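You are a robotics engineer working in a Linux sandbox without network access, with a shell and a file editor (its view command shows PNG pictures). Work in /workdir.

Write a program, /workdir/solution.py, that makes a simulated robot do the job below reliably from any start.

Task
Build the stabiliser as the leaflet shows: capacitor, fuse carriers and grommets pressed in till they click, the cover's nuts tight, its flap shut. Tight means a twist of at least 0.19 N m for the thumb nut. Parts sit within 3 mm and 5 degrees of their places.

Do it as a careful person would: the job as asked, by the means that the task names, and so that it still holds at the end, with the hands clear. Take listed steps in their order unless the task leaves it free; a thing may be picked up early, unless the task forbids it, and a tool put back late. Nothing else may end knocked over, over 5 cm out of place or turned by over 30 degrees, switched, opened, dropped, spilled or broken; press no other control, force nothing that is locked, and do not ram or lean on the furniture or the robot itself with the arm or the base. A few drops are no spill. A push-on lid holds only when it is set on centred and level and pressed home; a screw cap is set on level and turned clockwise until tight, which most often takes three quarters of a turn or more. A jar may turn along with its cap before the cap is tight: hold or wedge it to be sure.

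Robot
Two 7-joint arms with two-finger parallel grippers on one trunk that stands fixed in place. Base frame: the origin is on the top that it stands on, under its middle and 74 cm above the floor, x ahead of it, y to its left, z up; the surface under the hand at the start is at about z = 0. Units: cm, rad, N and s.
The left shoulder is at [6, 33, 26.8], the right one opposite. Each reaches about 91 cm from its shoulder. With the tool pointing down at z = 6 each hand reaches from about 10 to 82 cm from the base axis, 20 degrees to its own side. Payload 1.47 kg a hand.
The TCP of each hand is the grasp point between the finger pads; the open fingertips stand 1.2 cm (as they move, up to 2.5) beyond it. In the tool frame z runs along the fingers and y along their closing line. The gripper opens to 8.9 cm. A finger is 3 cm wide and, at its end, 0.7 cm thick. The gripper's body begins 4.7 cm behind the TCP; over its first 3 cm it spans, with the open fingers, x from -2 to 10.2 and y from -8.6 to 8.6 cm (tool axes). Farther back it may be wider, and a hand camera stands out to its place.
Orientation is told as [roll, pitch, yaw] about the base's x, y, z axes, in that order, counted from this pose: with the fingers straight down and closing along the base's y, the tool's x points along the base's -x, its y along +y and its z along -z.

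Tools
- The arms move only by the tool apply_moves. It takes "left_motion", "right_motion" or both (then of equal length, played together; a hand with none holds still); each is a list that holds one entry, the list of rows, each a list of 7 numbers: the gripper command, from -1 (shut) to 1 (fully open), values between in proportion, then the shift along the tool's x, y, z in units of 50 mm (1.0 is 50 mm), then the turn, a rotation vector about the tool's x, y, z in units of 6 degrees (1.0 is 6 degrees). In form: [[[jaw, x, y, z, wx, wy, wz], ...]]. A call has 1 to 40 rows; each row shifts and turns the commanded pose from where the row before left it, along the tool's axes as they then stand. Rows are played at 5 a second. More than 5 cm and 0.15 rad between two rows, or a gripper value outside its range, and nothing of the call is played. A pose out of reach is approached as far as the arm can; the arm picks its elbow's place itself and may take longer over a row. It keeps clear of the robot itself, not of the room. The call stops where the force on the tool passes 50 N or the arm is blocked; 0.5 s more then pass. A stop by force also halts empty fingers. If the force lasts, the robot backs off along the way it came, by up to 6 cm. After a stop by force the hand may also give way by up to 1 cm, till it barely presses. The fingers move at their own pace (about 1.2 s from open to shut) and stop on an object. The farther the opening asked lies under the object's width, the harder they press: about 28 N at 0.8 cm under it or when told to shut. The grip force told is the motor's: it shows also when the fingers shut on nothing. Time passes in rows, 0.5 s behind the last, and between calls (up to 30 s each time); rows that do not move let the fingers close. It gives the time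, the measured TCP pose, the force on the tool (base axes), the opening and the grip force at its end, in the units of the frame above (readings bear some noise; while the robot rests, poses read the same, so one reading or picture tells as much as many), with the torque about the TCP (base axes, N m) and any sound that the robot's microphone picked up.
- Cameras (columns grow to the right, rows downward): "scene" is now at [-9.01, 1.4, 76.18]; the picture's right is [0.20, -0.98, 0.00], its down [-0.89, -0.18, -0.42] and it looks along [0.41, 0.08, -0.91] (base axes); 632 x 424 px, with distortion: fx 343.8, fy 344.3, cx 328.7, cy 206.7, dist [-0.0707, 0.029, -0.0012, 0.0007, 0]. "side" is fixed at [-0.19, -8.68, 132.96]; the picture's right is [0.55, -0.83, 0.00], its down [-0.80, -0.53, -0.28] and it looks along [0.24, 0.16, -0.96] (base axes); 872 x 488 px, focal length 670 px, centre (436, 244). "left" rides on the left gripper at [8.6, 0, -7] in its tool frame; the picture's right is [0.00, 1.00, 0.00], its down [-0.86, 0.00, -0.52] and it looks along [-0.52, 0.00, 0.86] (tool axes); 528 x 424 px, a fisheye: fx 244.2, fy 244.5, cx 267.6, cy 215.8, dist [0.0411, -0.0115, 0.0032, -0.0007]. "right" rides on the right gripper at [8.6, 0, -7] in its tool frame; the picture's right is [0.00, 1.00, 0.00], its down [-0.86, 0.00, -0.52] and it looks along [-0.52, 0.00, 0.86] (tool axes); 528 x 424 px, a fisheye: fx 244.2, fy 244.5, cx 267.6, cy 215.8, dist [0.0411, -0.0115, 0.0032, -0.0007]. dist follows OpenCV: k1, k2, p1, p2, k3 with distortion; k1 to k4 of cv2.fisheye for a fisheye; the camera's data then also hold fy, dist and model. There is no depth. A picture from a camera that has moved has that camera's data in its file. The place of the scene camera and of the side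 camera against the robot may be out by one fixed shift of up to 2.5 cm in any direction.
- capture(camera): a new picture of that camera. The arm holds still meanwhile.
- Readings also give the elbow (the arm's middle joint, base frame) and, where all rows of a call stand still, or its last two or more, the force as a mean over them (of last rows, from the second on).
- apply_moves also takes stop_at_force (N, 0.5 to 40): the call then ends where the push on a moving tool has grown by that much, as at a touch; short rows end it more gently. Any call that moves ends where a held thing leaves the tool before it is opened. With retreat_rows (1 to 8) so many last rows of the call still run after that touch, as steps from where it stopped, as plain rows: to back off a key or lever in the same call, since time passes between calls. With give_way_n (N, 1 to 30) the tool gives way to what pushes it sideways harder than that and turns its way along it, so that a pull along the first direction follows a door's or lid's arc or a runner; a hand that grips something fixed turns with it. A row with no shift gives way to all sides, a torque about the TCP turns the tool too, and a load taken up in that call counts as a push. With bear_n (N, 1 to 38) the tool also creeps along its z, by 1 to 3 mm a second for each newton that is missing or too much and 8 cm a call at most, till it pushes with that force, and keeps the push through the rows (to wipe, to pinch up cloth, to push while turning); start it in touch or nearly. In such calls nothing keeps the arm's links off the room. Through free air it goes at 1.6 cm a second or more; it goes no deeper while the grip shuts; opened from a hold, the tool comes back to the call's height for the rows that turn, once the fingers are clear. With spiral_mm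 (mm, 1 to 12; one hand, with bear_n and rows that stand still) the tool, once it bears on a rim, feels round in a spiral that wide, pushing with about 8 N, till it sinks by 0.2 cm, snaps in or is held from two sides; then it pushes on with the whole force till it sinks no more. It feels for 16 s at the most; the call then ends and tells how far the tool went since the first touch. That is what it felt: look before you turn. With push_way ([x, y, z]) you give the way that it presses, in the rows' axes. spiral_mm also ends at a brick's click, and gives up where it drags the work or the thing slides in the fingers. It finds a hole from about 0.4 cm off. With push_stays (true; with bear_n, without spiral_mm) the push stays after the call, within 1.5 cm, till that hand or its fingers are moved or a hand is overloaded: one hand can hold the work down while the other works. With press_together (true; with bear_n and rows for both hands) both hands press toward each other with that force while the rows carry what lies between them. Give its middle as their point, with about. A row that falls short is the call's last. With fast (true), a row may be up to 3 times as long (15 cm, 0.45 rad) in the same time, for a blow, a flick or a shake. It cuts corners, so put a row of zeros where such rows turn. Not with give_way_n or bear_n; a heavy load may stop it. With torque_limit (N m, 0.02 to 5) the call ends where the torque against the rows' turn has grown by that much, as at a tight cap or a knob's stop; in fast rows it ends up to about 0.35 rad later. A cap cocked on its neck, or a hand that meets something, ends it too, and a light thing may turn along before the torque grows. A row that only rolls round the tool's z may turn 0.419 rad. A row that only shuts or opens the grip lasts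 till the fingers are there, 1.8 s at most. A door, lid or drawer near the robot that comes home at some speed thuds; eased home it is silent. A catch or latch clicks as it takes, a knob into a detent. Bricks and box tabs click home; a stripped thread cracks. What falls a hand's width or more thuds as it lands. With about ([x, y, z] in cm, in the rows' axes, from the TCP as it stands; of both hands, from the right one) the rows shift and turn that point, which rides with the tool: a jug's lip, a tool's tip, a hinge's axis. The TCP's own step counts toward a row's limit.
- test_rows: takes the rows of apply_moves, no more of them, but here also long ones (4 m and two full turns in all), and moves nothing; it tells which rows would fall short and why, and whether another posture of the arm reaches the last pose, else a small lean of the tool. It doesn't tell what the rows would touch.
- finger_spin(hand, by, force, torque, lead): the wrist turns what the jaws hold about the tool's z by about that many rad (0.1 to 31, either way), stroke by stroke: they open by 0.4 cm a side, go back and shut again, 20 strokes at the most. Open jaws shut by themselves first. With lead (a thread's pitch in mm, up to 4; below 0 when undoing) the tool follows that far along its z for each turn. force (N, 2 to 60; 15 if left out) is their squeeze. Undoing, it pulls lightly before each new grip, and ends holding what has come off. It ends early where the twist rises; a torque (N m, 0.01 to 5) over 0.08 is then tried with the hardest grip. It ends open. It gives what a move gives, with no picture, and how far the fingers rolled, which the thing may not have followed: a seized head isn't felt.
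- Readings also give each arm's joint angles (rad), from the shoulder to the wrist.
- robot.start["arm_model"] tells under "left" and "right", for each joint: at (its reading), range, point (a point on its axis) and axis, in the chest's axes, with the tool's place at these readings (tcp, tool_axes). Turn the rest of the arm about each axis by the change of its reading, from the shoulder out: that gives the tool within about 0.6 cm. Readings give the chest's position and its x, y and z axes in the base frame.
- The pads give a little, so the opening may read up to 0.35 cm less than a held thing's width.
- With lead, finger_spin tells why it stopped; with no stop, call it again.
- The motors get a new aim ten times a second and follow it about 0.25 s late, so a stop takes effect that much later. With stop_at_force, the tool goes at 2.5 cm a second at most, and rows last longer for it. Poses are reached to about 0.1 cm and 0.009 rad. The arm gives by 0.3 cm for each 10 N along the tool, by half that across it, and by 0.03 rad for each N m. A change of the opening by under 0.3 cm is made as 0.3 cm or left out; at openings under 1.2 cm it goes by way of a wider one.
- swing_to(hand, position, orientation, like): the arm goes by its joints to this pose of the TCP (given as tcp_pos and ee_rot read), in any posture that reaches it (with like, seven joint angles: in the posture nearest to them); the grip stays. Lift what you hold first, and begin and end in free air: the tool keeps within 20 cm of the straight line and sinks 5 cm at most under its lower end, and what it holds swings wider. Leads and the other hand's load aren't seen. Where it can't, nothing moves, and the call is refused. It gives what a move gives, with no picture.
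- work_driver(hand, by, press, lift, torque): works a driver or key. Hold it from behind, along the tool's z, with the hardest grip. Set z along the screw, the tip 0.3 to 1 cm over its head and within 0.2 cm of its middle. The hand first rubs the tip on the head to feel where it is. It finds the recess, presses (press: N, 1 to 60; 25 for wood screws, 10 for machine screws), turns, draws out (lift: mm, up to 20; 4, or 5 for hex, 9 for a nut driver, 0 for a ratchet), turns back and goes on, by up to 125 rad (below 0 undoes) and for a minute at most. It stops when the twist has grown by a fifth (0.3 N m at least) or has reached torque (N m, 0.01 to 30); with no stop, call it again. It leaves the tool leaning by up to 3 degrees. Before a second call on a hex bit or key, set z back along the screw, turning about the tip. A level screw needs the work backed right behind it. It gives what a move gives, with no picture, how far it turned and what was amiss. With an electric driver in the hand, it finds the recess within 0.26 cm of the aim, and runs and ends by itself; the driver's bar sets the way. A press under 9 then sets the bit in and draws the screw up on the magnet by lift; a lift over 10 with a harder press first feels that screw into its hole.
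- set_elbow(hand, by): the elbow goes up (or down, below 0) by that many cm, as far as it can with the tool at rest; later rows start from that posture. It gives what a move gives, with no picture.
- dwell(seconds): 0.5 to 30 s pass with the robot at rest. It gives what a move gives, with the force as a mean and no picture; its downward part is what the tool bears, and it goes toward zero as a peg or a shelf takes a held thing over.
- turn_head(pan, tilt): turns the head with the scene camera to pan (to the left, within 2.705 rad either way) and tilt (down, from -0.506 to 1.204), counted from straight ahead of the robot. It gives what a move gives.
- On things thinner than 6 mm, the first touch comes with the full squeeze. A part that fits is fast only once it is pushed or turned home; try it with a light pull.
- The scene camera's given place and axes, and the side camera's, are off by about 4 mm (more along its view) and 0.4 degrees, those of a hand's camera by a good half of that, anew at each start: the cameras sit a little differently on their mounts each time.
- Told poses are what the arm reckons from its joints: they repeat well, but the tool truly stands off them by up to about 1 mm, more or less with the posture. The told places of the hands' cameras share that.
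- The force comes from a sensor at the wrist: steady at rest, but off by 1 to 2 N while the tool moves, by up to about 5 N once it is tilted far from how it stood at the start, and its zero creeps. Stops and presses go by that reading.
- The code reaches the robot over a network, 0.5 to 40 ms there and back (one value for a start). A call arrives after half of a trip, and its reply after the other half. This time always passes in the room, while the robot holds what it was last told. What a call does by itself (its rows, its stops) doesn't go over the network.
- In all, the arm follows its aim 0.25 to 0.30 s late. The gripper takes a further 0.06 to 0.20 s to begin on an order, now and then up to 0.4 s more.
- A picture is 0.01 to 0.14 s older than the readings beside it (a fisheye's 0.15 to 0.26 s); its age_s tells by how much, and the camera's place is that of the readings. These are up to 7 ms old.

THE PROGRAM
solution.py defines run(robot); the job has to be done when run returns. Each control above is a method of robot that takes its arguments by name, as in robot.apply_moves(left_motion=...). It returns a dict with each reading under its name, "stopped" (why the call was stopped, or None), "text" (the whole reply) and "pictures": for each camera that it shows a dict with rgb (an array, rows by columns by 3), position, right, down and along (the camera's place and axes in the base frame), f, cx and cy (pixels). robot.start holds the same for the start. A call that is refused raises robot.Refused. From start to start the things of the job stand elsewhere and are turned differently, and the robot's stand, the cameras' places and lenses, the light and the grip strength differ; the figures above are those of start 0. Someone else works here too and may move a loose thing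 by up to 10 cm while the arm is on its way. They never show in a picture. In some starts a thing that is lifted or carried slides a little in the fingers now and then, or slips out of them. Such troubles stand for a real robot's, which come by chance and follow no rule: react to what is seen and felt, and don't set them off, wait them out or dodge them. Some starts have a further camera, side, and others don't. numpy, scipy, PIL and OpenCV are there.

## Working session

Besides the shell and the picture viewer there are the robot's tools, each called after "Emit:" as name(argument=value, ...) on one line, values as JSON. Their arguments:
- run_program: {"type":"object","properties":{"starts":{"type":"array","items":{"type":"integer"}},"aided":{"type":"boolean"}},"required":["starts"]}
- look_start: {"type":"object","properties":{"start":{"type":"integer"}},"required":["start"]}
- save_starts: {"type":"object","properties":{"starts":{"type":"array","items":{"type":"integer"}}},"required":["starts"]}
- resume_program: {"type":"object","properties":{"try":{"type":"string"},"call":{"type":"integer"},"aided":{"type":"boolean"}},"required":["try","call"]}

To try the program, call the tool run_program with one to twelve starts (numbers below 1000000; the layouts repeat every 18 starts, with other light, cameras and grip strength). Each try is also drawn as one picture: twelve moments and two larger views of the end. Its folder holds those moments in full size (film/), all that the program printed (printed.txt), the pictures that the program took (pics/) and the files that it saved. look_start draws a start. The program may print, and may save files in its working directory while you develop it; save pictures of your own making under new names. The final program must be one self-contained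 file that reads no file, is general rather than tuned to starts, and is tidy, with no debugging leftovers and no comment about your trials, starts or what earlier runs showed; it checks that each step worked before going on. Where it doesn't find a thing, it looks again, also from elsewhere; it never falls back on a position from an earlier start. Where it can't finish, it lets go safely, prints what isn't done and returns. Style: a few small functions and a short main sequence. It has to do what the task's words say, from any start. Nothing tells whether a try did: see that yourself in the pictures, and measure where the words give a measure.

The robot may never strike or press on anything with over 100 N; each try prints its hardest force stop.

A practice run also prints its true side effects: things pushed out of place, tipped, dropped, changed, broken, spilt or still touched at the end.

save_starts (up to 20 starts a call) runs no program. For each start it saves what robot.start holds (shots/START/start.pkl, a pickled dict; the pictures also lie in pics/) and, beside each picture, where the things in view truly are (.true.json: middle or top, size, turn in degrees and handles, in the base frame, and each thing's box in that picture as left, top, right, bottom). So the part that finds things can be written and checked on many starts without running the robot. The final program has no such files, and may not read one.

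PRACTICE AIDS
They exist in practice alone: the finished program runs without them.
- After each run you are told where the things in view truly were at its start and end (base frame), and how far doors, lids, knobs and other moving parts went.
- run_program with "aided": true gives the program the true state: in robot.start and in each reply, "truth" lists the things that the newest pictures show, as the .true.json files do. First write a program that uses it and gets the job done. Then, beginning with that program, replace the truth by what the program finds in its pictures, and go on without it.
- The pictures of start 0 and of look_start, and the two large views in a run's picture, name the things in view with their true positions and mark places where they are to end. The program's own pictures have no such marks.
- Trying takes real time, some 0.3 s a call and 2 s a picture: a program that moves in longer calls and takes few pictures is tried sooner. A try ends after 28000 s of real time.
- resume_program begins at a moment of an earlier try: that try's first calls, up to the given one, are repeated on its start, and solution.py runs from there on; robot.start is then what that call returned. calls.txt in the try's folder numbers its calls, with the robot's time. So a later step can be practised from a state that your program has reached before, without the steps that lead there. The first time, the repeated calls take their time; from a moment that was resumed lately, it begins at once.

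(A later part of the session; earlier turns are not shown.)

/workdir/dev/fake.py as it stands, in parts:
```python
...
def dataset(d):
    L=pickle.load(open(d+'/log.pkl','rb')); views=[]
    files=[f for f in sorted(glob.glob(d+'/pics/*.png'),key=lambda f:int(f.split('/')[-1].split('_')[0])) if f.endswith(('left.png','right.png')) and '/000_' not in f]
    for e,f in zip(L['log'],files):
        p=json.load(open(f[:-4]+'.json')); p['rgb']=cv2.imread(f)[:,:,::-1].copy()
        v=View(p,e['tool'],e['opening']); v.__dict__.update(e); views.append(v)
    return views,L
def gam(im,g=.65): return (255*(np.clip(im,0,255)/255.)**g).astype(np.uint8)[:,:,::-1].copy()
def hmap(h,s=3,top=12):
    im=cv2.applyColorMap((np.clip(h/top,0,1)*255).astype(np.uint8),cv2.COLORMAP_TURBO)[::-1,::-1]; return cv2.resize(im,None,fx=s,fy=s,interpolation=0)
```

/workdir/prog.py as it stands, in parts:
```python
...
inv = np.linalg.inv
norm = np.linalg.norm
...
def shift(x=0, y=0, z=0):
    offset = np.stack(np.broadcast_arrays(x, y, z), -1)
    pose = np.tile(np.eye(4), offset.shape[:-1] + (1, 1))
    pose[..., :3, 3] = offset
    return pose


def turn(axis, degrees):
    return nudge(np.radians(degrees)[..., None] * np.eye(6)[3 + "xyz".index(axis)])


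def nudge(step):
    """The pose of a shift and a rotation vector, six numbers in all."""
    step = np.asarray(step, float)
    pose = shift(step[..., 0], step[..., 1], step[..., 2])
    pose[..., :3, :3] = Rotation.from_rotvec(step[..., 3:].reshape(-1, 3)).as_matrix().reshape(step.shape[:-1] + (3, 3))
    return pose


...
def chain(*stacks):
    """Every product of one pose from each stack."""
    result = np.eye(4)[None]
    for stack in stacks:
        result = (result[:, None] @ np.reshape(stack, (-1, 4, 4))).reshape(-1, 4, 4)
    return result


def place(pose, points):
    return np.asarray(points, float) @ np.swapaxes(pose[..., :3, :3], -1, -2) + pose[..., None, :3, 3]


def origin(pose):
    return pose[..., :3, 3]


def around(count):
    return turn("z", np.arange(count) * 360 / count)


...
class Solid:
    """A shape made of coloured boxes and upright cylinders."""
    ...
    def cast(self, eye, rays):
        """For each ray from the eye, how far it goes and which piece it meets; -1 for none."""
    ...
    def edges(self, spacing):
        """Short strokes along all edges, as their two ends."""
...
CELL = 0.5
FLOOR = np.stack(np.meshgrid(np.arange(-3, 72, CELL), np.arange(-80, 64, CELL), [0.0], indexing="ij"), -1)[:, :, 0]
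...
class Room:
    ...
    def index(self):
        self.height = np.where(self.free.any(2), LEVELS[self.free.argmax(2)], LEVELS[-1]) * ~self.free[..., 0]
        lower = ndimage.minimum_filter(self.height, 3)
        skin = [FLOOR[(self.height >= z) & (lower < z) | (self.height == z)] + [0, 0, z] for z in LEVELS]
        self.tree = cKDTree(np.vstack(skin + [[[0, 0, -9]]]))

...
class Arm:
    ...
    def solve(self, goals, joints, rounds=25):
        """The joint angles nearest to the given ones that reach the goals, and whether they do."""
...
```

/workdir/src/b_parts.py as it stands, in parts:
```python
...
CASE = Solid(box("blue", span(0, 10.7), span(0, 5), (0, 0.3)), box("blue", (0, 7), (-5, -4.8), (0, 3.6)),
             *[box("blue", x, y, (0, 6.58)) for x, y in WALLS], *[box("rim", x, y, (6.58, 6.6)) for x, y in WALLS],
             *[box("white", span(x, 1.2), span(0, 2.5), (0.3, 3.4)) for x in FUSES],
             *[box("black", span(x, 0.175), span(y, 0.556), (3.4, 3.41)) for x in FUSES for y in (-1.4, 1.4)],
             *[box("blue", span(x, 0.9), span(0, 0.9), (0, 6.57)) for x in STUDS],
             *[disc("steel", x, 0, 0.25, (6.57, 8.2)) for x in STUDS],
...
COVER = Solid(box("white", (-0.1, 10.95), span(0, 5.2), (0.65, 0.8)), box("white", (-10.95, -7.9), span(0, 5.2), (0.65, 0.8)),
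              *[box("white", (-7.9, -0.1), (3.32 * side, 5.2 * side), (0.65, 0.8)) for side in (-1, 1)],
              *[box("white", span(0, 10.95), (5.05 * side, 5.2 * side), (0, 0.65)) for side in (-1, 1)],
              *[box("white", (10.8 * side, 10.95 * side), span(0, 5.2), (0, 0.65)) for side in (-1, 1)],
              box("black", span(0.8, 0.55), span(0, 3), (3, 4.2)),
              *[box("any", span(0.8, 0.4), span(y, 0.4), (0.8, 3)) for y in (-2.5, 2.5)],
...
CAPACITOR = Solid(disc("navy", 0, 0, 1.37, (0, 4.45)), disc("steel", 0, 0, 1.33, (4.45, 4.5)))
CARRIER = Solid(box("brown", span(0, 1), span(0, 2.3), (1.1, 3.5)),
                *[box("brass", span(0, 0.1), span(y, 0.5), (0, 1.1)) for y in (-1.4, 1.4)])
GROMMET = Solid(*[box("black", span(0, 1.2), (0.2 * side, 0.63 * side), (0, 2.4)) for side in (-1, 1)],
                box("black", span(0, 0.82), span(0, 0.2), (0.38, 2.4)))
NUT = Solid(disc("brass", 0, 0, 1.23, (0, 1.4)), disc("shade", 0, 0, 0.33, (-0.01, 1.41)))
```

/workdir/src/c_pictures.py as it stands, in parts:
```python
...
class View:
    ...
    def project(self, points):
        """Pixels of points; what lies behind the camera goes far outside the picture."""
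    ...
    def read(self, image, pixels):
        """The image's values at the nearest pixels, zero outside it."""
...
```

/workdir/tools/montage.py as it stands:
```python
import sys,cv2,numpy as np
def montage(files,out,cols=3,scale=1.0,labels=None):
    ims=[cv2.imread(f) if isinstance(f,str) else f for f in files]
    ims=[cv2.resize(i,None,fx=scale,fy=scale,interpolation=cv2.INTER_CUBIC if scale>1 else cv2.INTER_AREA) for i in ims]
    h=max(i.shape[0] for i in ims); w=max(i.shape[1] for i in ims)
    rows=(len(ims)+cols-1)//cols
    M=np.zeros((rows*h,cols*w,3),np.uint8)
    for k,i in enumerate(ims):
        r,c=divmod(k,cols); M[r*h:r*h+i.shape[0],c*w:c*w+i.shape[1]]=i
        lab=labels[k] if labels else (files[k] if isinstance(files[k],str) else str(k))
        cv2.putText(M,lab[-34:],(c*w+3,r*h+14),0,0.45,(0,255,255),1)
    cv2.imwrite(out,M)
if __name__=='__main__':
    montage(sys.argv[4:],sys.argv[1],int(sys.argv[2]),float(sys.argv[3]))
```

```bash
cd /workdir && cat >> src/b_parts.py <<'E'


class Kind:
    """A kind of thing: its shape, its telling colour and the ways in which it may lie on the table."""

    def __init__(self, name, solid, colour, lying=()):
        self.name, self.solid, self.colour = name, solid, colour
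        self.size = norm(solid.corners[0] - solid.centre)
        self.rough = Solid(*[piece for piece, half in zip(solid.pieces, np.sort(solid.half)) if half[1] * half[2] > 0.004 * self.size ** 2])
        self.strokes = solid.edges(0.1 * self.size ** 0.6)
        centred = np.array([np.eye(4)] + [turn(*way) for way in lying]) @ shift(*-solid.centre)
        self.rests = shift(z=-place(centred, solid.corners)[..., 2].min(1)) @ centred


case = Kind("case", CASE, "blue")
cover = Kind("cover", COVER, "white")
capacitor = Kind("capacitor", CAPACITOR, "steel", [("y", 90), ("y", 180)])
carrier = Kind("fuse carrier", CARRIER, "brown", [("y", 90), ("y", 180), ("x", 90)])
grommet = Kind("grommet", GROMMET, "black", [("y", 90), ("y", 180), ("x", 90)])
nut = Kind("thumb nut", NUT, "brass", [("y", 90)])
E
cat >> src/c_pictures.py <<'E'
# Mean and spread of brightness, greenness and warmth.
COLOURS = {"table": ((-0.2, 0, 0), (0.6, 0.035, 0.05)), "black": ((-0.65, -0.145, -0.025), (0.45, 0.03, 0.03)),
           "navy": ((-0.45, -0.14, -0.22), (0.4, 0.04, 0.11)), "steel": ((0.7, -0.14, -0.02), (0.4, 0.03, 0.04)),
           "white": ((0.8, -0.137, -0.005), (0.3, 0.03, 0.03)), "blue": ((-0.3, -0.105, -0.115), (0.55, 0.03, 0.035)),
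           "rim": ((0.2, -0.1, -0.1), (0.35, 0.04, 0.05)), "brass": ((0, 0.18, 0.5), (0.6, 0.12, 0.19)),
           "brown": ((-0.25, -0.235, 0.19), (0.45, 0.04, 0.1)), "shade": ((-0.6, 0, 0.1), (0.6, 0.25, 0.45)),
           "any": ((0, -0.15, 0), (1.5, 0.07, 0.3))}
SHADES = list(COLOURS)


def likeness(colours, name):
    """From 0 to 1, how much the colours are like the named one."""
    mean, spread = np.array(COLOURS[name], np.float32)
    return (1 + (((colours - mean) / spread) ** 2).sum(-1) / 12) ** -4
E
cat > src/d_fitting.py <<'E'
# ---------------------------------------------------------------------------- fitting shapes to pictures

def about(pose, point, steps):
    """The pose, shifted and turned about one of its points by steps in the room's axes."""
    pivot = shift(*np.moveaxis(place(pose, [point])[..., 0, :], -1, 0))
    return pivot @ nudge(steps) @ inv(pivot) @ pose


def judge(kind, views, spot, count=22):
    """A function that tells how much of each pose's outline has the right colours, and how large that outline is."""
    samples = []
    for view in views:
        width = 1.3 * kind.size + 0.5
        steps = np.linspace(-1, 1, count) * width * view.focus[0] / norm(spot - origin(view.pose))
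        pixels = view.project(spot) + np.reshape(np.meshgrid(steps, steps), (2, -1)).T
        pixels = pixels[view.read(view.clear, pixels)]
        colours = view.read(view.colour, pixels)
        against = 0.2 + 0.6 * likeness(colours, "table")
        evidence = [(0.3 if name in ("any", "shade") else 1) * likeness(colours, name) - against for name in kind.rough.colours]
        samples.append((origin(view.pose), view.rays(pixels), np.array(evidence + [0 * against])))

    def verdict(poses):
        total, area = 0, 0
        for eye, rays, evidence in samples:
            piece = kind.rough.cast(place(inv(poses), [eye])[:, 0], rays @ poses[:, :3, :3])[1]
            total, area = total + evidence[piece, np.arange(len(rays))].sum(1), area + (piece >= 0).sum(1)
        return total, area
    return verdict


def match(kind, views, spot):
    """The pose near a spot that explains the colours best, and how well: above 0.2 or so for the real thing."""
    verdict, random = judge(kind, views, spot), np.random.default_rng(0)
    poses = chain(shift(*spot[:2]), around(18), kind.rests)
    score = verdict(poses)[0]
    for scale in (1, 0.7, 0.5, 0.3, 0.2, 0.1):
        spread = np.array([0.25 * kind.size, 0.25 * kind.size, 0.5, 0.04, 0.04, 0.3]) * scale
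        best = np.argsort(-score)[:int(3 + 13 * scale)]
        fresh = about(poses[random.choice(best, 160)], kind.solid.centre, random.normal(size=(160, 6)) * spread)
        fresh[:, 2, 3] -= np.minimum(place(fresh, kind.solid.corners)[..., 2].min(1), 0)
        poses, score = np.vstack([poses[best], fresh]), np.r_[score[best], verdict(fresh)[0]]
    pose = poses[score.argmax()]
    return pose, score.max() / (verdict(pose[None])[1][0] + 20)


def trace(kind, pose, view, reach):
    """Points on the shape's visible edges, the ways across them, and the pixels at which the picture has them."""
    starts, ends = kind.strokes
    points = (starts + ends) / 2
    pixels, along = view.project(place(pose, points)), view.project(place(pose, ends)) - view.project(place(pose, starts))
    across = along[:, ::-1] * [1, -1] / (norm(along, axis=1, keepdims=True) + 1e-9)
    eye, names = place(inv(pose), [origin(view.pose)])[0], np.array(kind.solid.colours + ("none",))
    (near, left), (far, right) = [kind.solid.cast(eye, view.rays(pixels + side * across) @ pose[:3, :3]) for side in (-0.5, 0.5)]
    left, right = names[left], names[right]
    keep = ((left != right) & (left != "any") & (right != "any") & (np.maximum(near, far) > norm(points - eye, axis=1) - 0.3)
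            & view.read(view.clear, pixels - 2 * across) & view.read(view.clear, pixels + 2 * across) & (norm(along, axis=1) > 0.6))
    points, pixels, across, left, right = points[keep], pixels[keep], across[keep], left[keep], right[keep]
    if not len(points):
        return points, across, pixels
    offsets = np.arange(-reach - 1.5, reach + 1.6, 0.5)
    line = (pixels[:, None] + offsets[:, None] * across[:, None]).astype(np.float32)
    rgb, colours = (cv2.remap(image, line, None, cv2.INTER_CUBIC) for image in (view.rgb, view.colour))
    slope = norm(rgb[:, 4:] - rgb[:, :-4], axis=-1)
    alike = {name: likeness(colours, name) for name in set(kind.solid.colours)}
    sides = [np.array([1 - alike[other][k] if name == "none" else alike[name][k] for k, (name, other) in enumerate(zip(these, those))])
             for these, those in ((left, right), (right, left))]
    before, at, after = slope[:, :-2], slope[:, 1:-1], slope[:, 2:]
    merit = at * (at >= before) * (at > after) * (0.05 + sides[0][:, :-6]) * (0.05 + sides[1][:, 6:])
    peak = offsets[3:-3] + 0.25 * (after - before) / np.maximum(2 * at - before - after, 1e-6)
    offset = np.where(merit.max(1) > 0.5, peak[np.arange(len(peak)), merit.argmax(1)], 99)
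    return points, across, pixels + offset[:, None] * across


def refine(kind, pose, views, freedom, frame=None, mount=np.zeros(6), reaches=(6, 3, 2, 2)):
    """Pulls a pose on to the edges in the pictures, as far as its freedom in that frame lets it.

    Returns the pose, the share of its edges that were met, and a correction of the camera's mount within the given freedom."""
    frame = shift(*place(pose, [kind.solid.centre])[0]) if frame is None else frame
    scale, state = np.r_[freedom, mount], np.zeros(12)

    def seen(view, states):
        return view.pose @ inv(nudge(states[..., 6:] * mount)) @ inv(view.pose) @ frame @ nudge(states[..., :6] * freedom) @ inv(frame) @ pose

    for reach in reaches:
        traces = [trace(kind, seen(view, state), view, reach) for view in views]
        weight = np.concatenate([np.full(len(points), 150 / (len(points) + 30)) for points, _, _ in traces])
        for tolerance in (0.7 * reach, 0.4 * reach, 0.25 * reach):
            states = state + 0.01 * np.eye(13, 12, -1)
            misfit = np.hstack([((view.project(place(seen(view, states), points)) - target) * across).sum(-1)
                                for view, (points, across, target) in zip(views, traces)])
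            slopes = (misfit[1:] - misfit[0]) / 0.01
            pull = slopes * weight / (1 + (misfit[0] / tolerance) ** 2) ** 2
            state = state - np.linalg.solve(pull @ slopes.T + np.eye(12), pull @ misfit[0] + state)
    step = state * scale
    return frame @ nudge(step[:6]) @ inv(frame) @ pose, (abs(misfit[0]) < 1).sum() / (len(weight) + 5), nudge(step[6:])


def spots(kind, views, count):
    """The likeliest places for a thing, going by its telling colour."""
    points = FLOOR + [0, 0, kind.solid.centre[2]]
    shown, seen = 0, 0.3
    for view in views:
        pixels = view.project(points)
        weight = view.read(view.clear, pixels) * (30 / norm(points - origin(view.pose), axis=-1)) ** 3
        shown, seen = shown + weight * likeness(view.read(view.colour, pixels), kind.colour), seen + weight
    blob = -ndimage.gaussian_laplace(shown / seen, 0.45 * kind.size / CELL)
    peaks = (blob == ndimage.maximum_filter(blob, 5)) & (blob > 0)
    return points[peaks][np.argsort(-blob[peaks])[:count]]
E
cat >> dev/fake.py <<'E'
KIND={'stabiliser case':'case','painted cover':'cover','capacitor':'capacitor','fuse carrier':'carrier','cable grommet':'grommet','thumb nut':'nut'}
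KIND={k:globals()[v] for k,v in KIND.items()}
def datasets():
    for d in sorted(glob.glob('/workdir/runs/01[23]*')):
        try: views,L=dataset(d)
        except FileNotFoundError: continue
        yield d.split('/')[-1],views,L
def overlay(kind,pose,v,r=None,s=300,reach=2):
    c=place(pose,[kind.solid.centre])[0]; p=v.project(c); R=int((r or kind.size*1.25)*244/norm(origin(v.pose)-c))
    p=np.round(p); im=cv2.resize(gam(cv2.getRectSubPix(v.rgb,(2*R+1,2*R+1),tuple(map(float,p)))),(s,s),interpolation=cv2.INTER_CUBIC); k=s/(2*R+1)
    pts,ac,tg=trace(kind,pose,v,reach); px=v.project(place(pose,pts))
    for a,b in zip(px,tg):
        cv2.circle(im,tuple(np.round(((a-p+R+.5)*k-.5)*16).astype(int)),16,(0,0,255) if norm(a-b)>1 else (255,0,255),-1,cv2.LINE_AA,4)
    return im
def sheet(ims,n,f='v/m.png'):
    ims=list(ims)+[ims[0]*0]*(-len(ims)%n); cv2.imwrite('/workdir/'+f,np.vstack([np.hstack(ims[i:i+n]) for i in range(0,len(ims),n)]))
def label(im,t): cv2.putText(im,t,(3,14),0,.45,(0,255,255),1,cv2.LINE_AA); return im
E
cat > /tmp/a.py <<'E'
from fake import *
import time
for d,views,L in datasets():
    sv=[v for v in views if v.tag=='survey']; out=[]; t0=time.time()
    for name,kind in KIND.items():
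        sp=spots(kind,sv,40)
        for t in L['truth']:
            if t['name']==name:
                e=norm(sp[:,:2]-t['centre'][:2],axis=1); ok=np.flatnonzero(e<0.4*kind.size+.3)
                out.append(f"{kind.name[-7:]}:{ok[0] if len(ok) else None}({e[ok[0]] if len(ok) else e.min():.1f})")
    print(d,*out,f'{time.time()-t0:.1f}s')
E
tools/py /tmp/a.py
```

```text
012_start21 case:None(5.6) cover:1(4.3) pacitor:10(0.3) carrier:0(0.9) carrier:1(0.5) grommet:0(0.3) grommet:1(0.4) umb nut:0(0.1) umb nut:1(0.1) 0.8s
012_start23 case:None(6.8) cover:None(5.8) pacitor:5(0.3) carrier:1(0.8) carrier:0(0.9) grommet:0(0.4) grommet:1(0.1) umb nut:0(0.3) umb nut:9(1.0) 0.8s
013_start18 case:None(6.0) cover:None(6.1) pacitor:0(0.7) carrier:0(1.3) carrier:1(0.3) grommet:0(0.1) grommet:1(0.1) umb nut:0(0.3) umb nut:1(0.1) 0.8s
013_start20 case:None(6.2) cover:3(4.2) pacitor:6(0.5) carrier:1(0.6) carrier:0(0.4) grommet:1(0.1) grommet:0(0.2) umb nut:0(0.5) umb nut:1(0.2) 0.7s
013_start24 case:None(6.4) cover:None(7.2) pacitor:11(0.3) carrier:1(0.4) carrier:0(0.8) grommet:1(0.3) grommet:0(0.4) umb nut:1(0.4) umb nut:0(0.6) 0.8s
013_start26 case:None(7.0) cover:None(6.8) pacitor:4(1.0) carrier:0(0.8) carrier:1(0.7) grommet:1(0.1) grommet:0(0.2) umb nut:0(0.1) umb nut:1(0.5) 0.7s
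013_start27 case:None(5.9) cover:2(5.1) pacitor:15(0.6) carrier:1(0.2) carrier:0(0.7) grommet:0(0.1) grommet:1(0.4) umb nut:1(0.3) umb nut:0(0.5) 1.2s
013_start28 case:None(7.5) cover:None(6.4) pacitor:18(0.1) carrier:1(0.5) carrier:0(0.4) grommet:0(0.3) grommet:1(0.1) umb nut:1(0.1) umb nut:0(0.3) 0.8s
013_start30 case:None(6.8) cover:0(4.8) pacitor:13(0.8) carrier:0(0.7) carrier:1(0.8) grommet:0(0.4) grommet:1(0.4) umb nut:0(0.5) umb nut:1(0.5) 0.7s
013_start31 case:None(5.8) cover:None(6.5) pacitor:6(0.6) carrier:0(0.5) carrier:1(0.4) grommet:1(0.4) grommet:0(0.3) umb nut:0(0.2) umb nut:1(0.5) 0.7s
013_start32 case:None(7.1) cover:2(5.1) pacitor:0(0.4) carrier:1(0.5) carrier:0(0.7) grommet:0(0.5) grommet:1(0.6) umb nut:1(0.2) umb nut:0(0.1) 0.9s
013_start33 case:0(5.1) cover:2(5.1) pacitor:1(0.3) carrier:1(0.7) carrier:0(0.6) grommet:1(0.2) grommet:0(0.5) umb nut:0(0.4) umb nut:1(0.4) 0.7s
013_start35 case:None(6.0) cover:5(4.7) pacitor:1(0.4) carrier:1(0.9) carrier:0(0.8) grommet:0(0.1) grommet:1(0.2) umb nut:1(0.4) umb nut:0(0.5) 0.9s
```

```bash
cd /workdir && python - <<'E'
s=open('src/d_fitting.py').read()
i=s.index('def spots')
s=s[:i]+'''def spots(kind, views, count):
    """The likeliest places for a thing, going by its telling colours."""
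    blob = 0
    for colour, height in kind.signs:
        points, shown, seen = FLOOR + [0, 0, height], 0, 0.3
        for view in views:
            pixels = view.project(points)
            weight = view.read(view.clear, pixels) * (30 / norm(points - origin(view.pose), axis=-1)) ** 3
            shown, seen = shown + weight * likeness(view.read(view.colour, pixels), colour), seen + weight
        near, wide = (ndimage.gaussian_filter(shown / seen, share * kind.size / CELL) for share in (0.3, 0.9))
        blob = blob + np.sqrt(np.maximum(near - wide, 0))
    peaks = (blob == ndimage.maximum_filter(blob, 5)) & (blob > 0.15)
    return FLOOR[peaks][np.argsort(-blob[peaks])[:count]] + [0, 0, kind.solid.centre[2]]
'''
open('src/d_fitting.py','w').write(s)
s=open('src/b_parts.py').read()
s=s.replace('its telling colour and','its telling colours with their heights, and').replace('solid, colour, lying=()','solid, signs, lying=()').replace('self.solid, self.colour = name, solid, colour','self.solid, self.signs = name, solid, signs')
s=s.replace('CASE, "blue")','CASE, [("blue", 3)])').replace('COVER, "white")','COVER, [("white", 1.5)])').replace('CAPACITOR, "steel",','CAPACITOR, [("steel", 4.5), ("navy", 2.2)],').replace('CARRIER, "brown",','CARRIER, [("brown", 1.6)],').replace('GROMMET, "black",','GROMMET, [("black", 1.4)],').replace('NUT, "brass",','NUT, [("brass", 1.1)],')
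open('src/b_parts.py','w').write(s)
E
tools/py /tmp/a.py
```

```text
012_start21 case:None(5.7) cover:None(5.9) pacitor:0(0.2) carrier:0(0.4) carrier:1(0.5) grommet:0(0.3) grommet:1(0.3) umb nut:0(0.1) umb nut:1(0.1) 1.2s
012_start23 case:None(7.0) cover:None(6.3) pacitor:0(0.2) carrier:1(0.8) carrier:0(0.9) grommet:1(0.4) grommet:0(0.1) umb nut:0(0.3) umb nut:9(1.0) 0.8s
013_start18 case:None(5.7) cover:None(6.1) pacitor:0(0.0) carrier:0(1.3) carrier:1(0.7) grommet:0(0.1) grommet:1(0.1) umb nut:0(0.3) umb nut:1(0.1) 1.0s
013_start20 case:None(6.2) cover:2(5.3) pacitor:0(0.2) carrier:1(0.6) carrier:0(0.4) grommet:1(0.1) grommet:0(0.2) umb nut:0(0.1) umb nut:1(0.2) 0.8s
013_start24 case:None(6.4) cover:None(6.8) pacitor:0(0.3) carrier:1(0.4) carrier:0(0.8) grommet:1(0.3) grommet:0(0.4) umb nut:0(0.3) umb nut:1(0.1) 1.4s
013_start26 case:None(7.0) cover:None(5.7) pacitor:0(0.6) carrier:1(0.6) carrier:0(1.0) grommet:1(0.1) grommet:0(0.2) umb nut:0(0.6) umb nut:1(0.2) 0.8s
013_start27 case:None(5.6) cover:None(6.1) pacitor:0(0.5) carrier:1(0.2) carrier:0(0.7) grommet:1(0.1) grommet:0(0.4) umb nut:1(0.3) umb nut:0(0.5) 0.8s
013_start28 case:None(7.1) cover:None(6.7) pacitor:0(0.1) carrier:1(0.5) carrier:0(0.8) grommet:0(0.3) grommet:1(0.1) umb nut:1(0.5) umb nut:0(0.3) 0.8s
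013_start30 case:None(6.8) cover:0(5.3) pacitor:0(0.5) carrier:0(0.7) carrier:1(0.8) grommet:0(0.4) grommet:1(0.4) umb nut:0(0.6) umb nut:1(0.5) 0.9s
013_start31 case:None(5.4) cover:None(6.0) pacitor:0(0.4) carrier:0(0.5) carrier:1(0.4) grommet:1(0.4) grommet:0(0.3) umb nut:0(0.2) umb nut:1(0.6) 0.9s
013_start32 case:None(6.6) cover:None(6.1) pacitor:0(0.4) carrier:1(0.5) carrier:0(0.7) grommet:0(0.5) grommet:1(0.6) umb nut:1(0.4) umb nut:0(0.1) 0.8s
013_start33 case:0(5.2) cover:None(5.6) pacitor:0(0.3) carrier:1(0.7) carrier:0(0.6) grommet:1(0.2) grommet:0(0.5) umb nut:1(0.4) umb nut:0(0.4) 1.0s
013_start35 case:None(6.0) cover:None(5.8) pacitor:0(0.4) carrier:1(0.9) carrier:0(0.8) grommet:0(0.1) grommet:1(0.6) umb nut:1(0.3) umb nut:0(0.6) 0.8s
```

```bash
cd /workdir && sed -i 's/for share in (0.3, 0.9))/for share in (0.5, 1.0))/; s/(blob > 0.15)/(blob > 0.08)/' src/d_fitting.py && tools/py /tmp/a.py
cat > /tmp/b.py <<'E'
from fake import *
ims=[]
for d,views,L in list(datasets())[1:5]:
  sv=[v for v in views if v.tag=='survey']
  for colour,height in (('blue',3),('white',1.5)):
        points, shown, seen = FLOOR + [0, 0, height], 0, 0.3
        for view in sv:
            pixels = view.project(points)
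            weight = view.read(view.clear, pixels) * (30 / norm(points - origin(view.pose), axis=-1)) ** 3
            shown, seen = shown + weight * likeness(view.read(view.colour, pixels), colour), seen + weight
        ims.append(label(hmap(shown/seen,2,1),d+colour))
sheet(ims,2)
E
tools/py /tmp/b.py
```

```text
012_start21 case:0(2.2) cover:2(2.5) pacitor:0(0.2) carrier:1(0.9) carrier:0(0.5) grommet:0(0.3) grommet:1(0.4) umb nut:0(0.1) umb nut:1(0.1) 0.7s
012_start23 case:None(9.5) cover:2(4.2) pacitor:0(0.2) carrier:1(0.8) carrier:0(0.9) grommet:1(0.4) grommet:0(0.1) umb nut:0(0.5) umb nut:10(1.0) 0.6s
013_start18 case:0(3.0) cover:2(5.1) pacitor:0(0.5) carrier:0(0.9) carrier:1(0.7) grommet:1(0.1) grommet:0(0.1) umb nut:0(0.3) umb nut:1(0.1) 0.5s
013_start20 case:0(2.3) cover:2(1.6) pacitor:0(0.2) carrier:1(0.4) carrier:0(0.4) grommet:1(0.1) grommet:0(0.2) umb nut:0(0.1) umb nut:1(0.2) 0.6s
013_start24 case:0(2.5) cover:None(6.5) pacitor:0(0.3) carrier:1(0.4) carrier:0(0.8) grommet:1(0.3) grommet:0(0.4) umb nut:2(0.2) umb nut:3(0.6) 0.6s
013_start26 case:0(3.4) cover:1(4.3) pacitor:0(0.5) carrier:1(0.8) carrier:0(0.7) grommet:1(0.1) grommet:0(0.2) umb nut:0(0.1) umb nut:1(0.6) 0.6s
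013_start27 case:0(2.9) cover:2(4.1) pacitor:0(0.1) carrier:1(0.2) carrier:0(0.7) grommet:1(0.1) grommet:0(0.4) umb nut:1(0.3) umb nut:0(0.5) 0.6s
013_start28 case:0(1.8) cover:None(6.0) pacitor:0(0.1) carrier:1(0.5) carrier:0(0.8) grommet:0(0.3) grommet:1(0.1) umb nut:1(0.1) umb nut:0(0.3) 0.6s
013_start30 case:0(3.6) cover:1(3.4) pacitor:1(0.6) carrier:0(0.7) carrier:1(0.8) grommet:0(0.4) grommet:1(0.4) umb nut:0(0.5) umb nut:1(0.5) 0.6s
013_start31 case:0(2.8) cover:3(4.5) pacitor:0(0.4) carrier:0(0.5) carrier:1(0.4) grommet:1(0.4) grommet:0(0.3) umb nut:0(0.2) umb nut:1(0.5) 0.6s
013_start32 case:0(3.1) cover:2(1.2) pacitor:0(0.4) carrier:1(0.5) carrier:0(0.7) grommet:0(0.5) grommet:1(0.4) umb nut:1(0.2) umb nut:0(0.1) 0.5s
013_start33 case:0(2.2) cover:4(4.2) pacitor:0(0.3) carrier:1(0.7) carrier:0(0.6) grommet:1(0.2) grommet:0(0.5) umb nut:1(0.4) umb nut:0(0.4) 0.5s
013_start35 case:0(3.5) cover:5(2.1) pacitor:0(0.3) carrier:1(0.9) carrier:0(0.8) grommet:0(0.1) grommet:1(0.2) umb nut:1(0.3) umb nut:0(0.5) 0.5s
```

View /workdir/v/m.png

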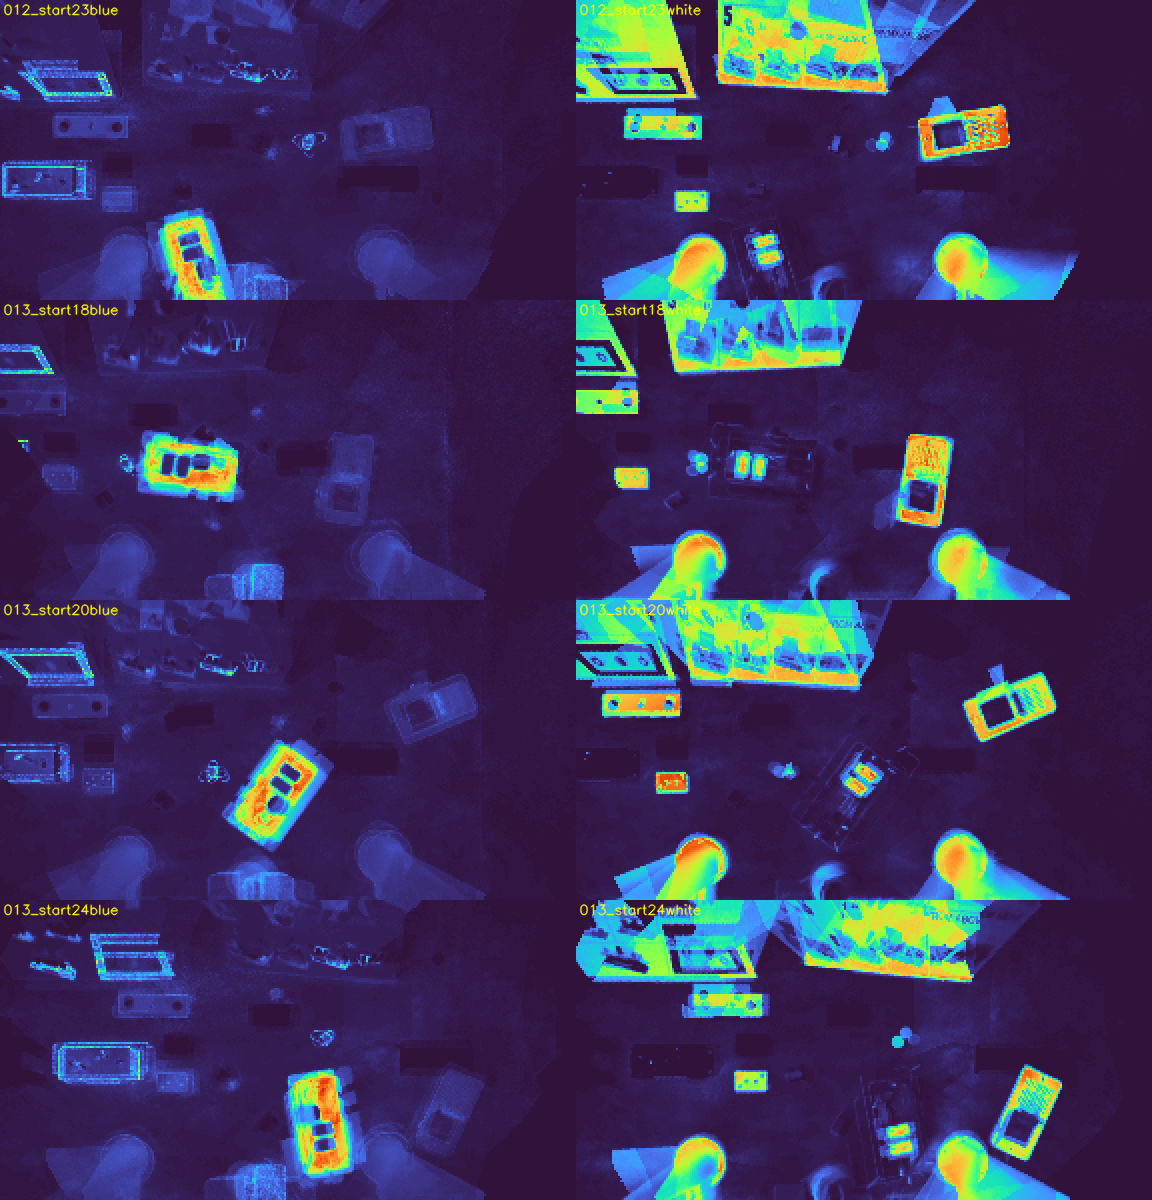

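```bash
cd /workdir && python - <<'E'
s=open('src/d_fitting.py').read()
i=s.index('def spots')
s=s[:i]+'''def spots(kind, views, count):
    """The likeliest places for a thing: where its top view fits the map of its telling colours."""
    steps = np.arange(-int(kind.size / CELL) - 3, int(kind.size / CELL) + 4) * CELL
    rays = np.stack(np.meshgrid(steps, steps, [-999], indexing="ij"), -1).reshape(-1, 3) @ around(24)[:, :3, :3]
    tops = kind.rough.cast(np.array([[0, 0, 999]]), rays)[1].reshape(24, len(steps), len(steps))
    fit = 1
    for colour, height in kind.signs:
        points, shown, seen = FLOOR + [0, 0, height], 0, 0.3
        for view in views:
            pixels = view.project(points)
            weight = view.read(view.clear, pixels) * (30 / norm(points - origin(view.pose), axis=-1)) ** 3
            shown, seen = shown + weight * likeness(view.read(view.colour, pixels), colour), seen + weight
        masks = np.array(kind.rough.colours + ("",))[tops] == kind.signs[0][0]
        fit = fit * np.max([cv2.filter2D(shown / seen, -1, mask / mask.sum() - ~mask / (~mask).sum(), borderType=cv2.BORDER_CONSTANT)
                            for mask in masks], 0).clip(0) ** (1 / len(kind.signs))
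    peaks = (fit == ndimage.maximum_filter(fit, len(steps) // 4 + 2)) & (fit > 0.07)
    return FLOOR[peaks][np.argsort(-fit[peaks])[:count]] + [0, 0, kind.solid.centre[2]]
'''
open('src/d_fitting.py','w').write(s)
E
tools/py /tmp/a.py
```

```text
012_start21 case:0(0.1) cover:0(0.2) pacitor:0(0.2) carrier:1(0.9) carrier:0(0.5) grommet:0(0.3) grommet:1(0.3) umb nut:0(0.1) umb nut:1(0.1) 1.0s
012_start23 case:0(0.1) cover:0(0.2) pacitor:0(0.2) carrier:1(0.8) carrier:0(0.9) grommet:0(0.4) grommet:1(0.1) umb nut:0(0.2) umb nut:None(1.5) 1.0s
013_start18 case:0(0.4) cover:0(0.6) pacitor:0(0.0) carrier:1(0.9) carrier:0(0.7) grommet:0(0.1) grommet:1(0.1) umb nut:0(0.3) umb nut:1(0.1) 1.0s
013_start20 case:0(0.3) cover:0(0.7) pacitor:0(0.2) carrier:1(0.4) carrier:0(0.4) grommet:1(0.1) grommet:0(0.2) umb nut:0(0.1) umb nut:1(0.4) 0.9s
013_start24 case:0(0.3) cover:0(0.5) pacitor:0(0.3) carrier:1(0.4) carrier:0(0.8) grommet:1(0.3) grommet:0(0.4) umb nut:2(0.2) umb nut:0(0.6) 0.9s
013_start26 case:0(0.2) cover:0(0.4) pacitor:0(0.5) carrier:1(0.8) carrier:0(0.7) grommet:1(0.1) grommet:0(0.2) umb nut:0(0.1) umb nut:1(0.6) 0.9s
013_start27 case:0(0.6) cover:0(0.4) pacitor:0(0.5) carrier:1(0.2) carrier:0(0.7) grommet:1(0.1) grommet:0(0.4) umb nut:1(0.3) umb nut:0(0.5) 0.9s
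013_start28 case:0(0.6) cover:0(0.5) pacitor:0(0.1) carrier:1(0.5) carrier:0(0.4) grommet:0(0.3) grommet:1(0.1) umb nut:1(0.1) umb nut:0(0.2) 0.9s
013_start30 case:0(0.5) cover:0(0.6) pacitor:0(0.3) carrier:0(0.7) carrier:1(0.8) grommet:0(0.4) grommet:1(0.4) umb nut:1(0.5) umb nut:0(0.3) 0.9s
013_start31 case:0(0.3) cover:0(0.1) pacitor:0(0.1) carrier:0(0.5) carrier:1(0.4) grommet:1(0.4) grommet:0(0.3) umb nut:0(0.2) umb nut:1(0.5) 0.9s
013_start32 case:0(0.4) cover:0(0.1) pacitor:0(0.3) carrier:1(0.5) carrier:0(0.7) grommet:0(0.5) grommet:1(0.4) umb nut:1(0.2) umb nut:0(0.1) 0.9s
013_start33 case:0(0.6) cover:0(0.3) pacitor:0(0.3) carrier:1(0.7) carrier:0(0.8) grommet:1(0.2) grommet:0(0.5) umb nut:1(0.4) umb nut:0(0.4) 0.9s
013_start35 case:0(0.2) cover:0(0.2) pacitor:0(0.3) carrier:1(0.4) carrier:0(0.6) grommet:0(0.1) grommet:1(0.6) umb nut:1(0.4) umb nut:0(0.2) 0.9s
```

```bash
cd /workdir && python - <<'E'
s=open('src/d_fitting.py').read()
s=s.replace('spread = np.array([0.25 * kind.size, 0.25 * kind.size, 0.5, 0.04, 0.04, 0.3]) * scale','spread = np.array([0.6, 0.6, 0.5, 0.05, 0.05, min(0.3, 1.2 / kind.size)]) * scale')
s+='''

def best_views(kind, views, spot, count=3):
    """The views that show most of what lies at a spot."""
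    points = spot + 0.6 * kind.size * around(12)[:, :3, 0]
    merit = np.array([view.read(view.clear, view.project(points)).mean() ** 2 / norm(spot - origin(view.pose)) ** 2 for view in views])
    return [views[k] for k in np.argsort(-merit)[:count] if merit[k] > 0.2 * merit.max()]
'''
open('src/d_fitting.py','w').write(s)
E
cat > /tmp/a.py <<'E'
from fake import *
import time
LOOSE=np.array([1,1,.3,.05,.05,.3])
ims=[]
for d,views,L in datasets():
    sv=[v for v in views if v.tag=='survey']; t0=time.time(); print(d)
    for name,kind in KIND.items():
        out=[]
        for sp in spots(kind,sv,3 if kind.size>5 else 5):
            vs=best_views(kind,sv,sp); pose,q=match(kind,vs,sp)
            p2,share,_=refine(kind,pose,vs,LOOSE)
            c=place(p2,[kind.solid.centre])[0]
            e=min(norm(c[:2]-t['centre'][:2]) for t in L['truth'] if t['name']==name)
            out.append(f"{'*' if e<1.2 else ''}{q:.2f}/{share:.2f}"+(f"({e:.1f},{np.degrees(np.arccos(p2[2,2])):.0f})" if e<1.2 else ''))
        print('   ',kind.name,*out)
    print(f'{time.time()-t0:.1f}s')
E
tools/py /tmp/a.py
```

```text
012_start21
    case *0.36/0.62(0.0,0)
    cover *0.28/0.65(0.8,1) 0.07/0.38 0.30/0.43
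    capacitor *0.24/0.73(0.1,4) 0.33/0.58 0.16/0.48 0.02/0.54 0.13/0.41
    fuse carrier *0.18/0.58(0.3,84) *0.11/0.43(0.7,176) 0.26/0.49 0.24/0.50 -0.06/0.34
    grommet *0.12/0.83(0.2,2) *0.07/0.71(0.2,89) 0.37/0.51 0.20/0.51 0.18/0.46
    thumb nut *0.34/0.72(0.2,3) *0.34/0.69(0.3,89) 0.05/0.46 0.24/0.58 -0.07/0.47
2.8s
012_start23
    case *0.25/0.66(0.3,0) -0.27/0.23 -0.06/0.27
    cover *0.33/0.78(0.5,7) 0.26/0.49 -0.00/0.54
    capacitor *0.31/0.73(0.1,1) 0.28/0.49 0.24/0.50 0.35/0.55 0.07/0.46
    fuse carrier *0.26/0.56(0.1,91) *0.17/0.48(0.2,94) -0.12/0.42 -0.07/0.52 -0.07/0.48
    grommet *0.20/0.78(0.2,177) *0.16/0.72(0.1,179) 0.32/0.66 0.12/0.42 0.16/0.67
    thumb nut *0.32/0.75(0.2,8) 0.09/0.35 0.19/0.48 0.15/0.54 0.17/0.60
3.5s
013_start18
    case *0.37/0.56(0.2,1)
    cover *0.34/0.77(1.2,9) 0.06/0.41 0.04/0.31
    capacitor *0.30/0.69(0.5,4) 0.29/0.28 0.22/0.44 0.28/0.40 0.33/0.34
    fuse carrier *0.16/0.56(0.2,92) *0.16/0.69(0.5,92) -0.11/0.39 -0.11/0.42
    grommet *0.13/0.82(0.1,178) *0.15/0.73(0.4,1) 0.18/0.51 0.15/0.44 0.25/0.63
    thumb nut *0.39/0.61(0.6,6) *0.26/0.58(0.1,4) 0.18/0.36 0.21/0.46 0.20/0.49
3.0s
013_start20
    case *0.40/0.60(0.2,1) -0.06/0.34
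    cover *0.28/0.82(0.5,1) 0.29/0.43 0.25/0.38
    capacitor *0.21/0.63(0.2,5) 0.32/0.70 0.38/0.53 0.29/0.40 0.23/0.42
    fuse carrier *0.25/0.63(0.5,88) *0.22/0.59(0.3,5) -0.11/0.41 -0.07/0.35
    grommet *0.21/0.65(0.4,86) *0.17/0.56(0.4,169) 0.34/0.46 0.22/0.54 0.06/0.52
    thumb nut *0.34/0.82(0.3,2) *0.25/0.66(0.3,4) 0.17/0.45 0.20/0.51 0.21/0.50
3.0s
013_start24
    case *0.41/0.66(0.3,0) -0.25/0.26 -0.04/0.33
    cover *0.20/0.54(0.4,2) 0.13/0.35 0.17/0.36
    capacitor *0.29/0.73(0.3,1) 0.24/0.49 0.23/0.48 0.31/0.57 0.28/0.51
    fuse carrier *0.22/0.45(0.6,174) *0.27/0.64(0.2,92) -0.12/0.47 -0.10/0.42 -0.09/0.61
    grommet *0.15/0.67(0.3,174) *0.23/0.78(0.1,2) 0.17/0.57 0.17/0.55 0.21/0.60
    thumb nut *0.18/0.63(0.6,2) 0.56/0.57 *0.23/0.70(0.4,2) 0.57/0.57 0.14/0.40
3.7s
013_start26
    case *0.27/0.60(0.0,1)
    cover *0.38/0.62(0.7,2) -0.03/0.50 -0.01/0.36
    capacitor *0.37/0.79(0.1,1) 0.33/0.40 0.27/0.50 0.29/0.47 0.40/0.50
    fuse carrier *0.28/0.44(0.4,179) *0.16/0.45(0.6,179) -0.07/0.39 -0.12/0.45
    grommet *0.24/0.69(0.1,3) *0.23/0.69(0.2,2) 0.27/0.54 0.21/0.44 0.17/0.58
    thumb nut *0.31/0.70(0.3,5) *0.23/0.69(0.7,2) 0.26/0.44 0.05/0.40 0.22/0.44
2.9s
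013_start27
    case *0.26/0.63(0.5,1) -0.24/0.20 -0.05/0.36
    cover *0.32/0.75(0.2,3) 0.26/0.43 0.22/0.46
    capacitor *0.21/0.65(0.1,2) 0.32/0.53 0.31/0.51 0.23/0.47 0.23/0.51
    fuse carrier *0.21/0.58(0.4,95) 0.08/0.44 -0.08/0.41 -0.11/0.33
    grommet *0.16/0.65(0.3,5) *0.15/0.63(0.3,4) 0.27/0.48 0.18/0.57 0.23/0.53
    thumb nut *0.40/0.60(0.5,4) *0.25/0.69(0.4,2) 0.23/0.51 0.23/0.56 -0.02/0.43
3.2s
013_start28
    case *0.27/0.56(0.1,0) -0.25/0.23 -0.05/0.30
    cover *0.30/0.77(0.8,7) 0.11/0.32 0.28/0.38
    capacitor *0.29/0.52(0.2,5) 0.20/0.44 0.21/0.42 0.45/0.50 0.37/0.54
    fuse carrier *0.34/0.62(0.1,90) *0.16/0.44(0.4,174) -0.10/0.29
    grommet *0.29/0.86(0.0,2) *0.12/0.50(0.0,7) 0.25/0.58 0.18/0.58 0.16/0.72
    thumb nut *0.43/0.60(0.1,4) *0.34/0.74(0.1,5) 0.48/0.46 0.08/0.55 0.21/0.53
3.3s
013_start30
    case *0.29/0.55(0.3,3) -0.08/0.27
    cover *0.29/0.79(0.8,7) 0.11/0.58 0.06/0.41
    capacitor *0.14/0.69(0.2,2) 0.32/0.49 0.37/0.43 0.34/0.35 0.33/0.42
    fuse carrier *0.33/0.63(0.4,89) *0.22/0.55(0.4,88)
    grommet *0.17/0.58(0.3,88) *0.08/0.71(0.4,2) 0.18/0.56 0.28/0.51 0.17/0.53
    thumb nut *0.38/0.56(0.5,4) *0.33/0.59(0.2,9) 0.23/0.48 0.23/0.51 0.23/0.48
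2.8s
013_start31
    case *0.32/0.60(0.2,0) -0.26/0.23
    cover *0.36/0.66(0.7,3) 0.11/0.59 0.08/0.37
    capacitor *0.28/0.87(0.1,1) 0.24/0.43 0.34/0.43 0.10/0.44 0.19/0.51
    fuse carrier *0.26/0.32(0.1,173) *0.16/0.53(0.5,89) -0.05/0.58 -0.08/0.51 -0.06/0.48
    grommet *0.15/0.85(0.1,87) *0.17/0.65(0.1,175) 0.31/0.62 0.24/0.47 0.16/0.51
    thumb nut *0.29/0.59(0.3,7) *0.38/0.89(0.3,3) 0.08/0.40 0.23/0.33 0.20/0.46
3.6s
013_start32
    case *0.35/0.54(0.4,2)
    cover *0.36/0.66(1.0,8) 0.19/0.44 0.22/0.48
    capacitor *0.28/0.68(0.2,5) 0.29/0.50 0.20/0.50 0.22/0.53 0.28/0.54
    fuse carrier *0.30/0.60(0.3,94) *0.24/0.57(0.2,95) -0.11/0.40
    grommet *0.07/0.88(0.3,88) *0.13/0.58(0.2,98) 0.17/0.55 0.21/0.56 0.29/0.56
    thumb nut *0.37/0.65(0.2,1) *0.14/0.90(0.2,1) 0.22/0.40 0.20/0.60 0.20/0.45
2.8s
013_start33
    case *0.38/0.63(0.2,1) -0.04/0.35
    cover *0.30/0.68(0.9,2) 0.20/0.39 0.23/0.44
    capacitor *0.30/0.76(0.4,6) 0.20/0.46 0.31/0.49 0.24/0.51 0.32/0.50
    fuse carrier *0.30/0.35(0.8,172) *0.22/0.43(0.6,169) -0.07/0.56
    grommet *0.22/0.75(0.3,93) *0.10/0.87(0.1,180) 0.17/0.55 0.17/0.48 0.29/0.69
    thumb nut *0.37/0.61(0.3,3) *0.27/0.55(0.2,8) 0.21/0.49 0.22/0.57 0.02/0.47
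2.9s
013_start35
    case *0.36/0.66(0.2,0)
    cover *0.33/0.69(1.0,8) 0.20/0.40 0.10/0.39
    capacitor *0.18/0.80(0.1,1) 0.34/0.57 0.26/0.50 0.24/0.50 0.34/0.53
    fuse carrier *0.27/0.54(0.2,93) *0.34/0.57(0.3,89) 0.05/0.54 -0.03/0.52 -0.02/0.51
    grommet *0.15/0.79(0.2,92) *0.11/0.62(0.2,177) 0.28/0.58 0.16/0.46 0.30/0.53
    thumb nut *0.25/0.66(0.2,3) *0.18/0.74(0.2,3) 0.08/0.40 0.13/0.35 -0.02/0.61
3.0s
```

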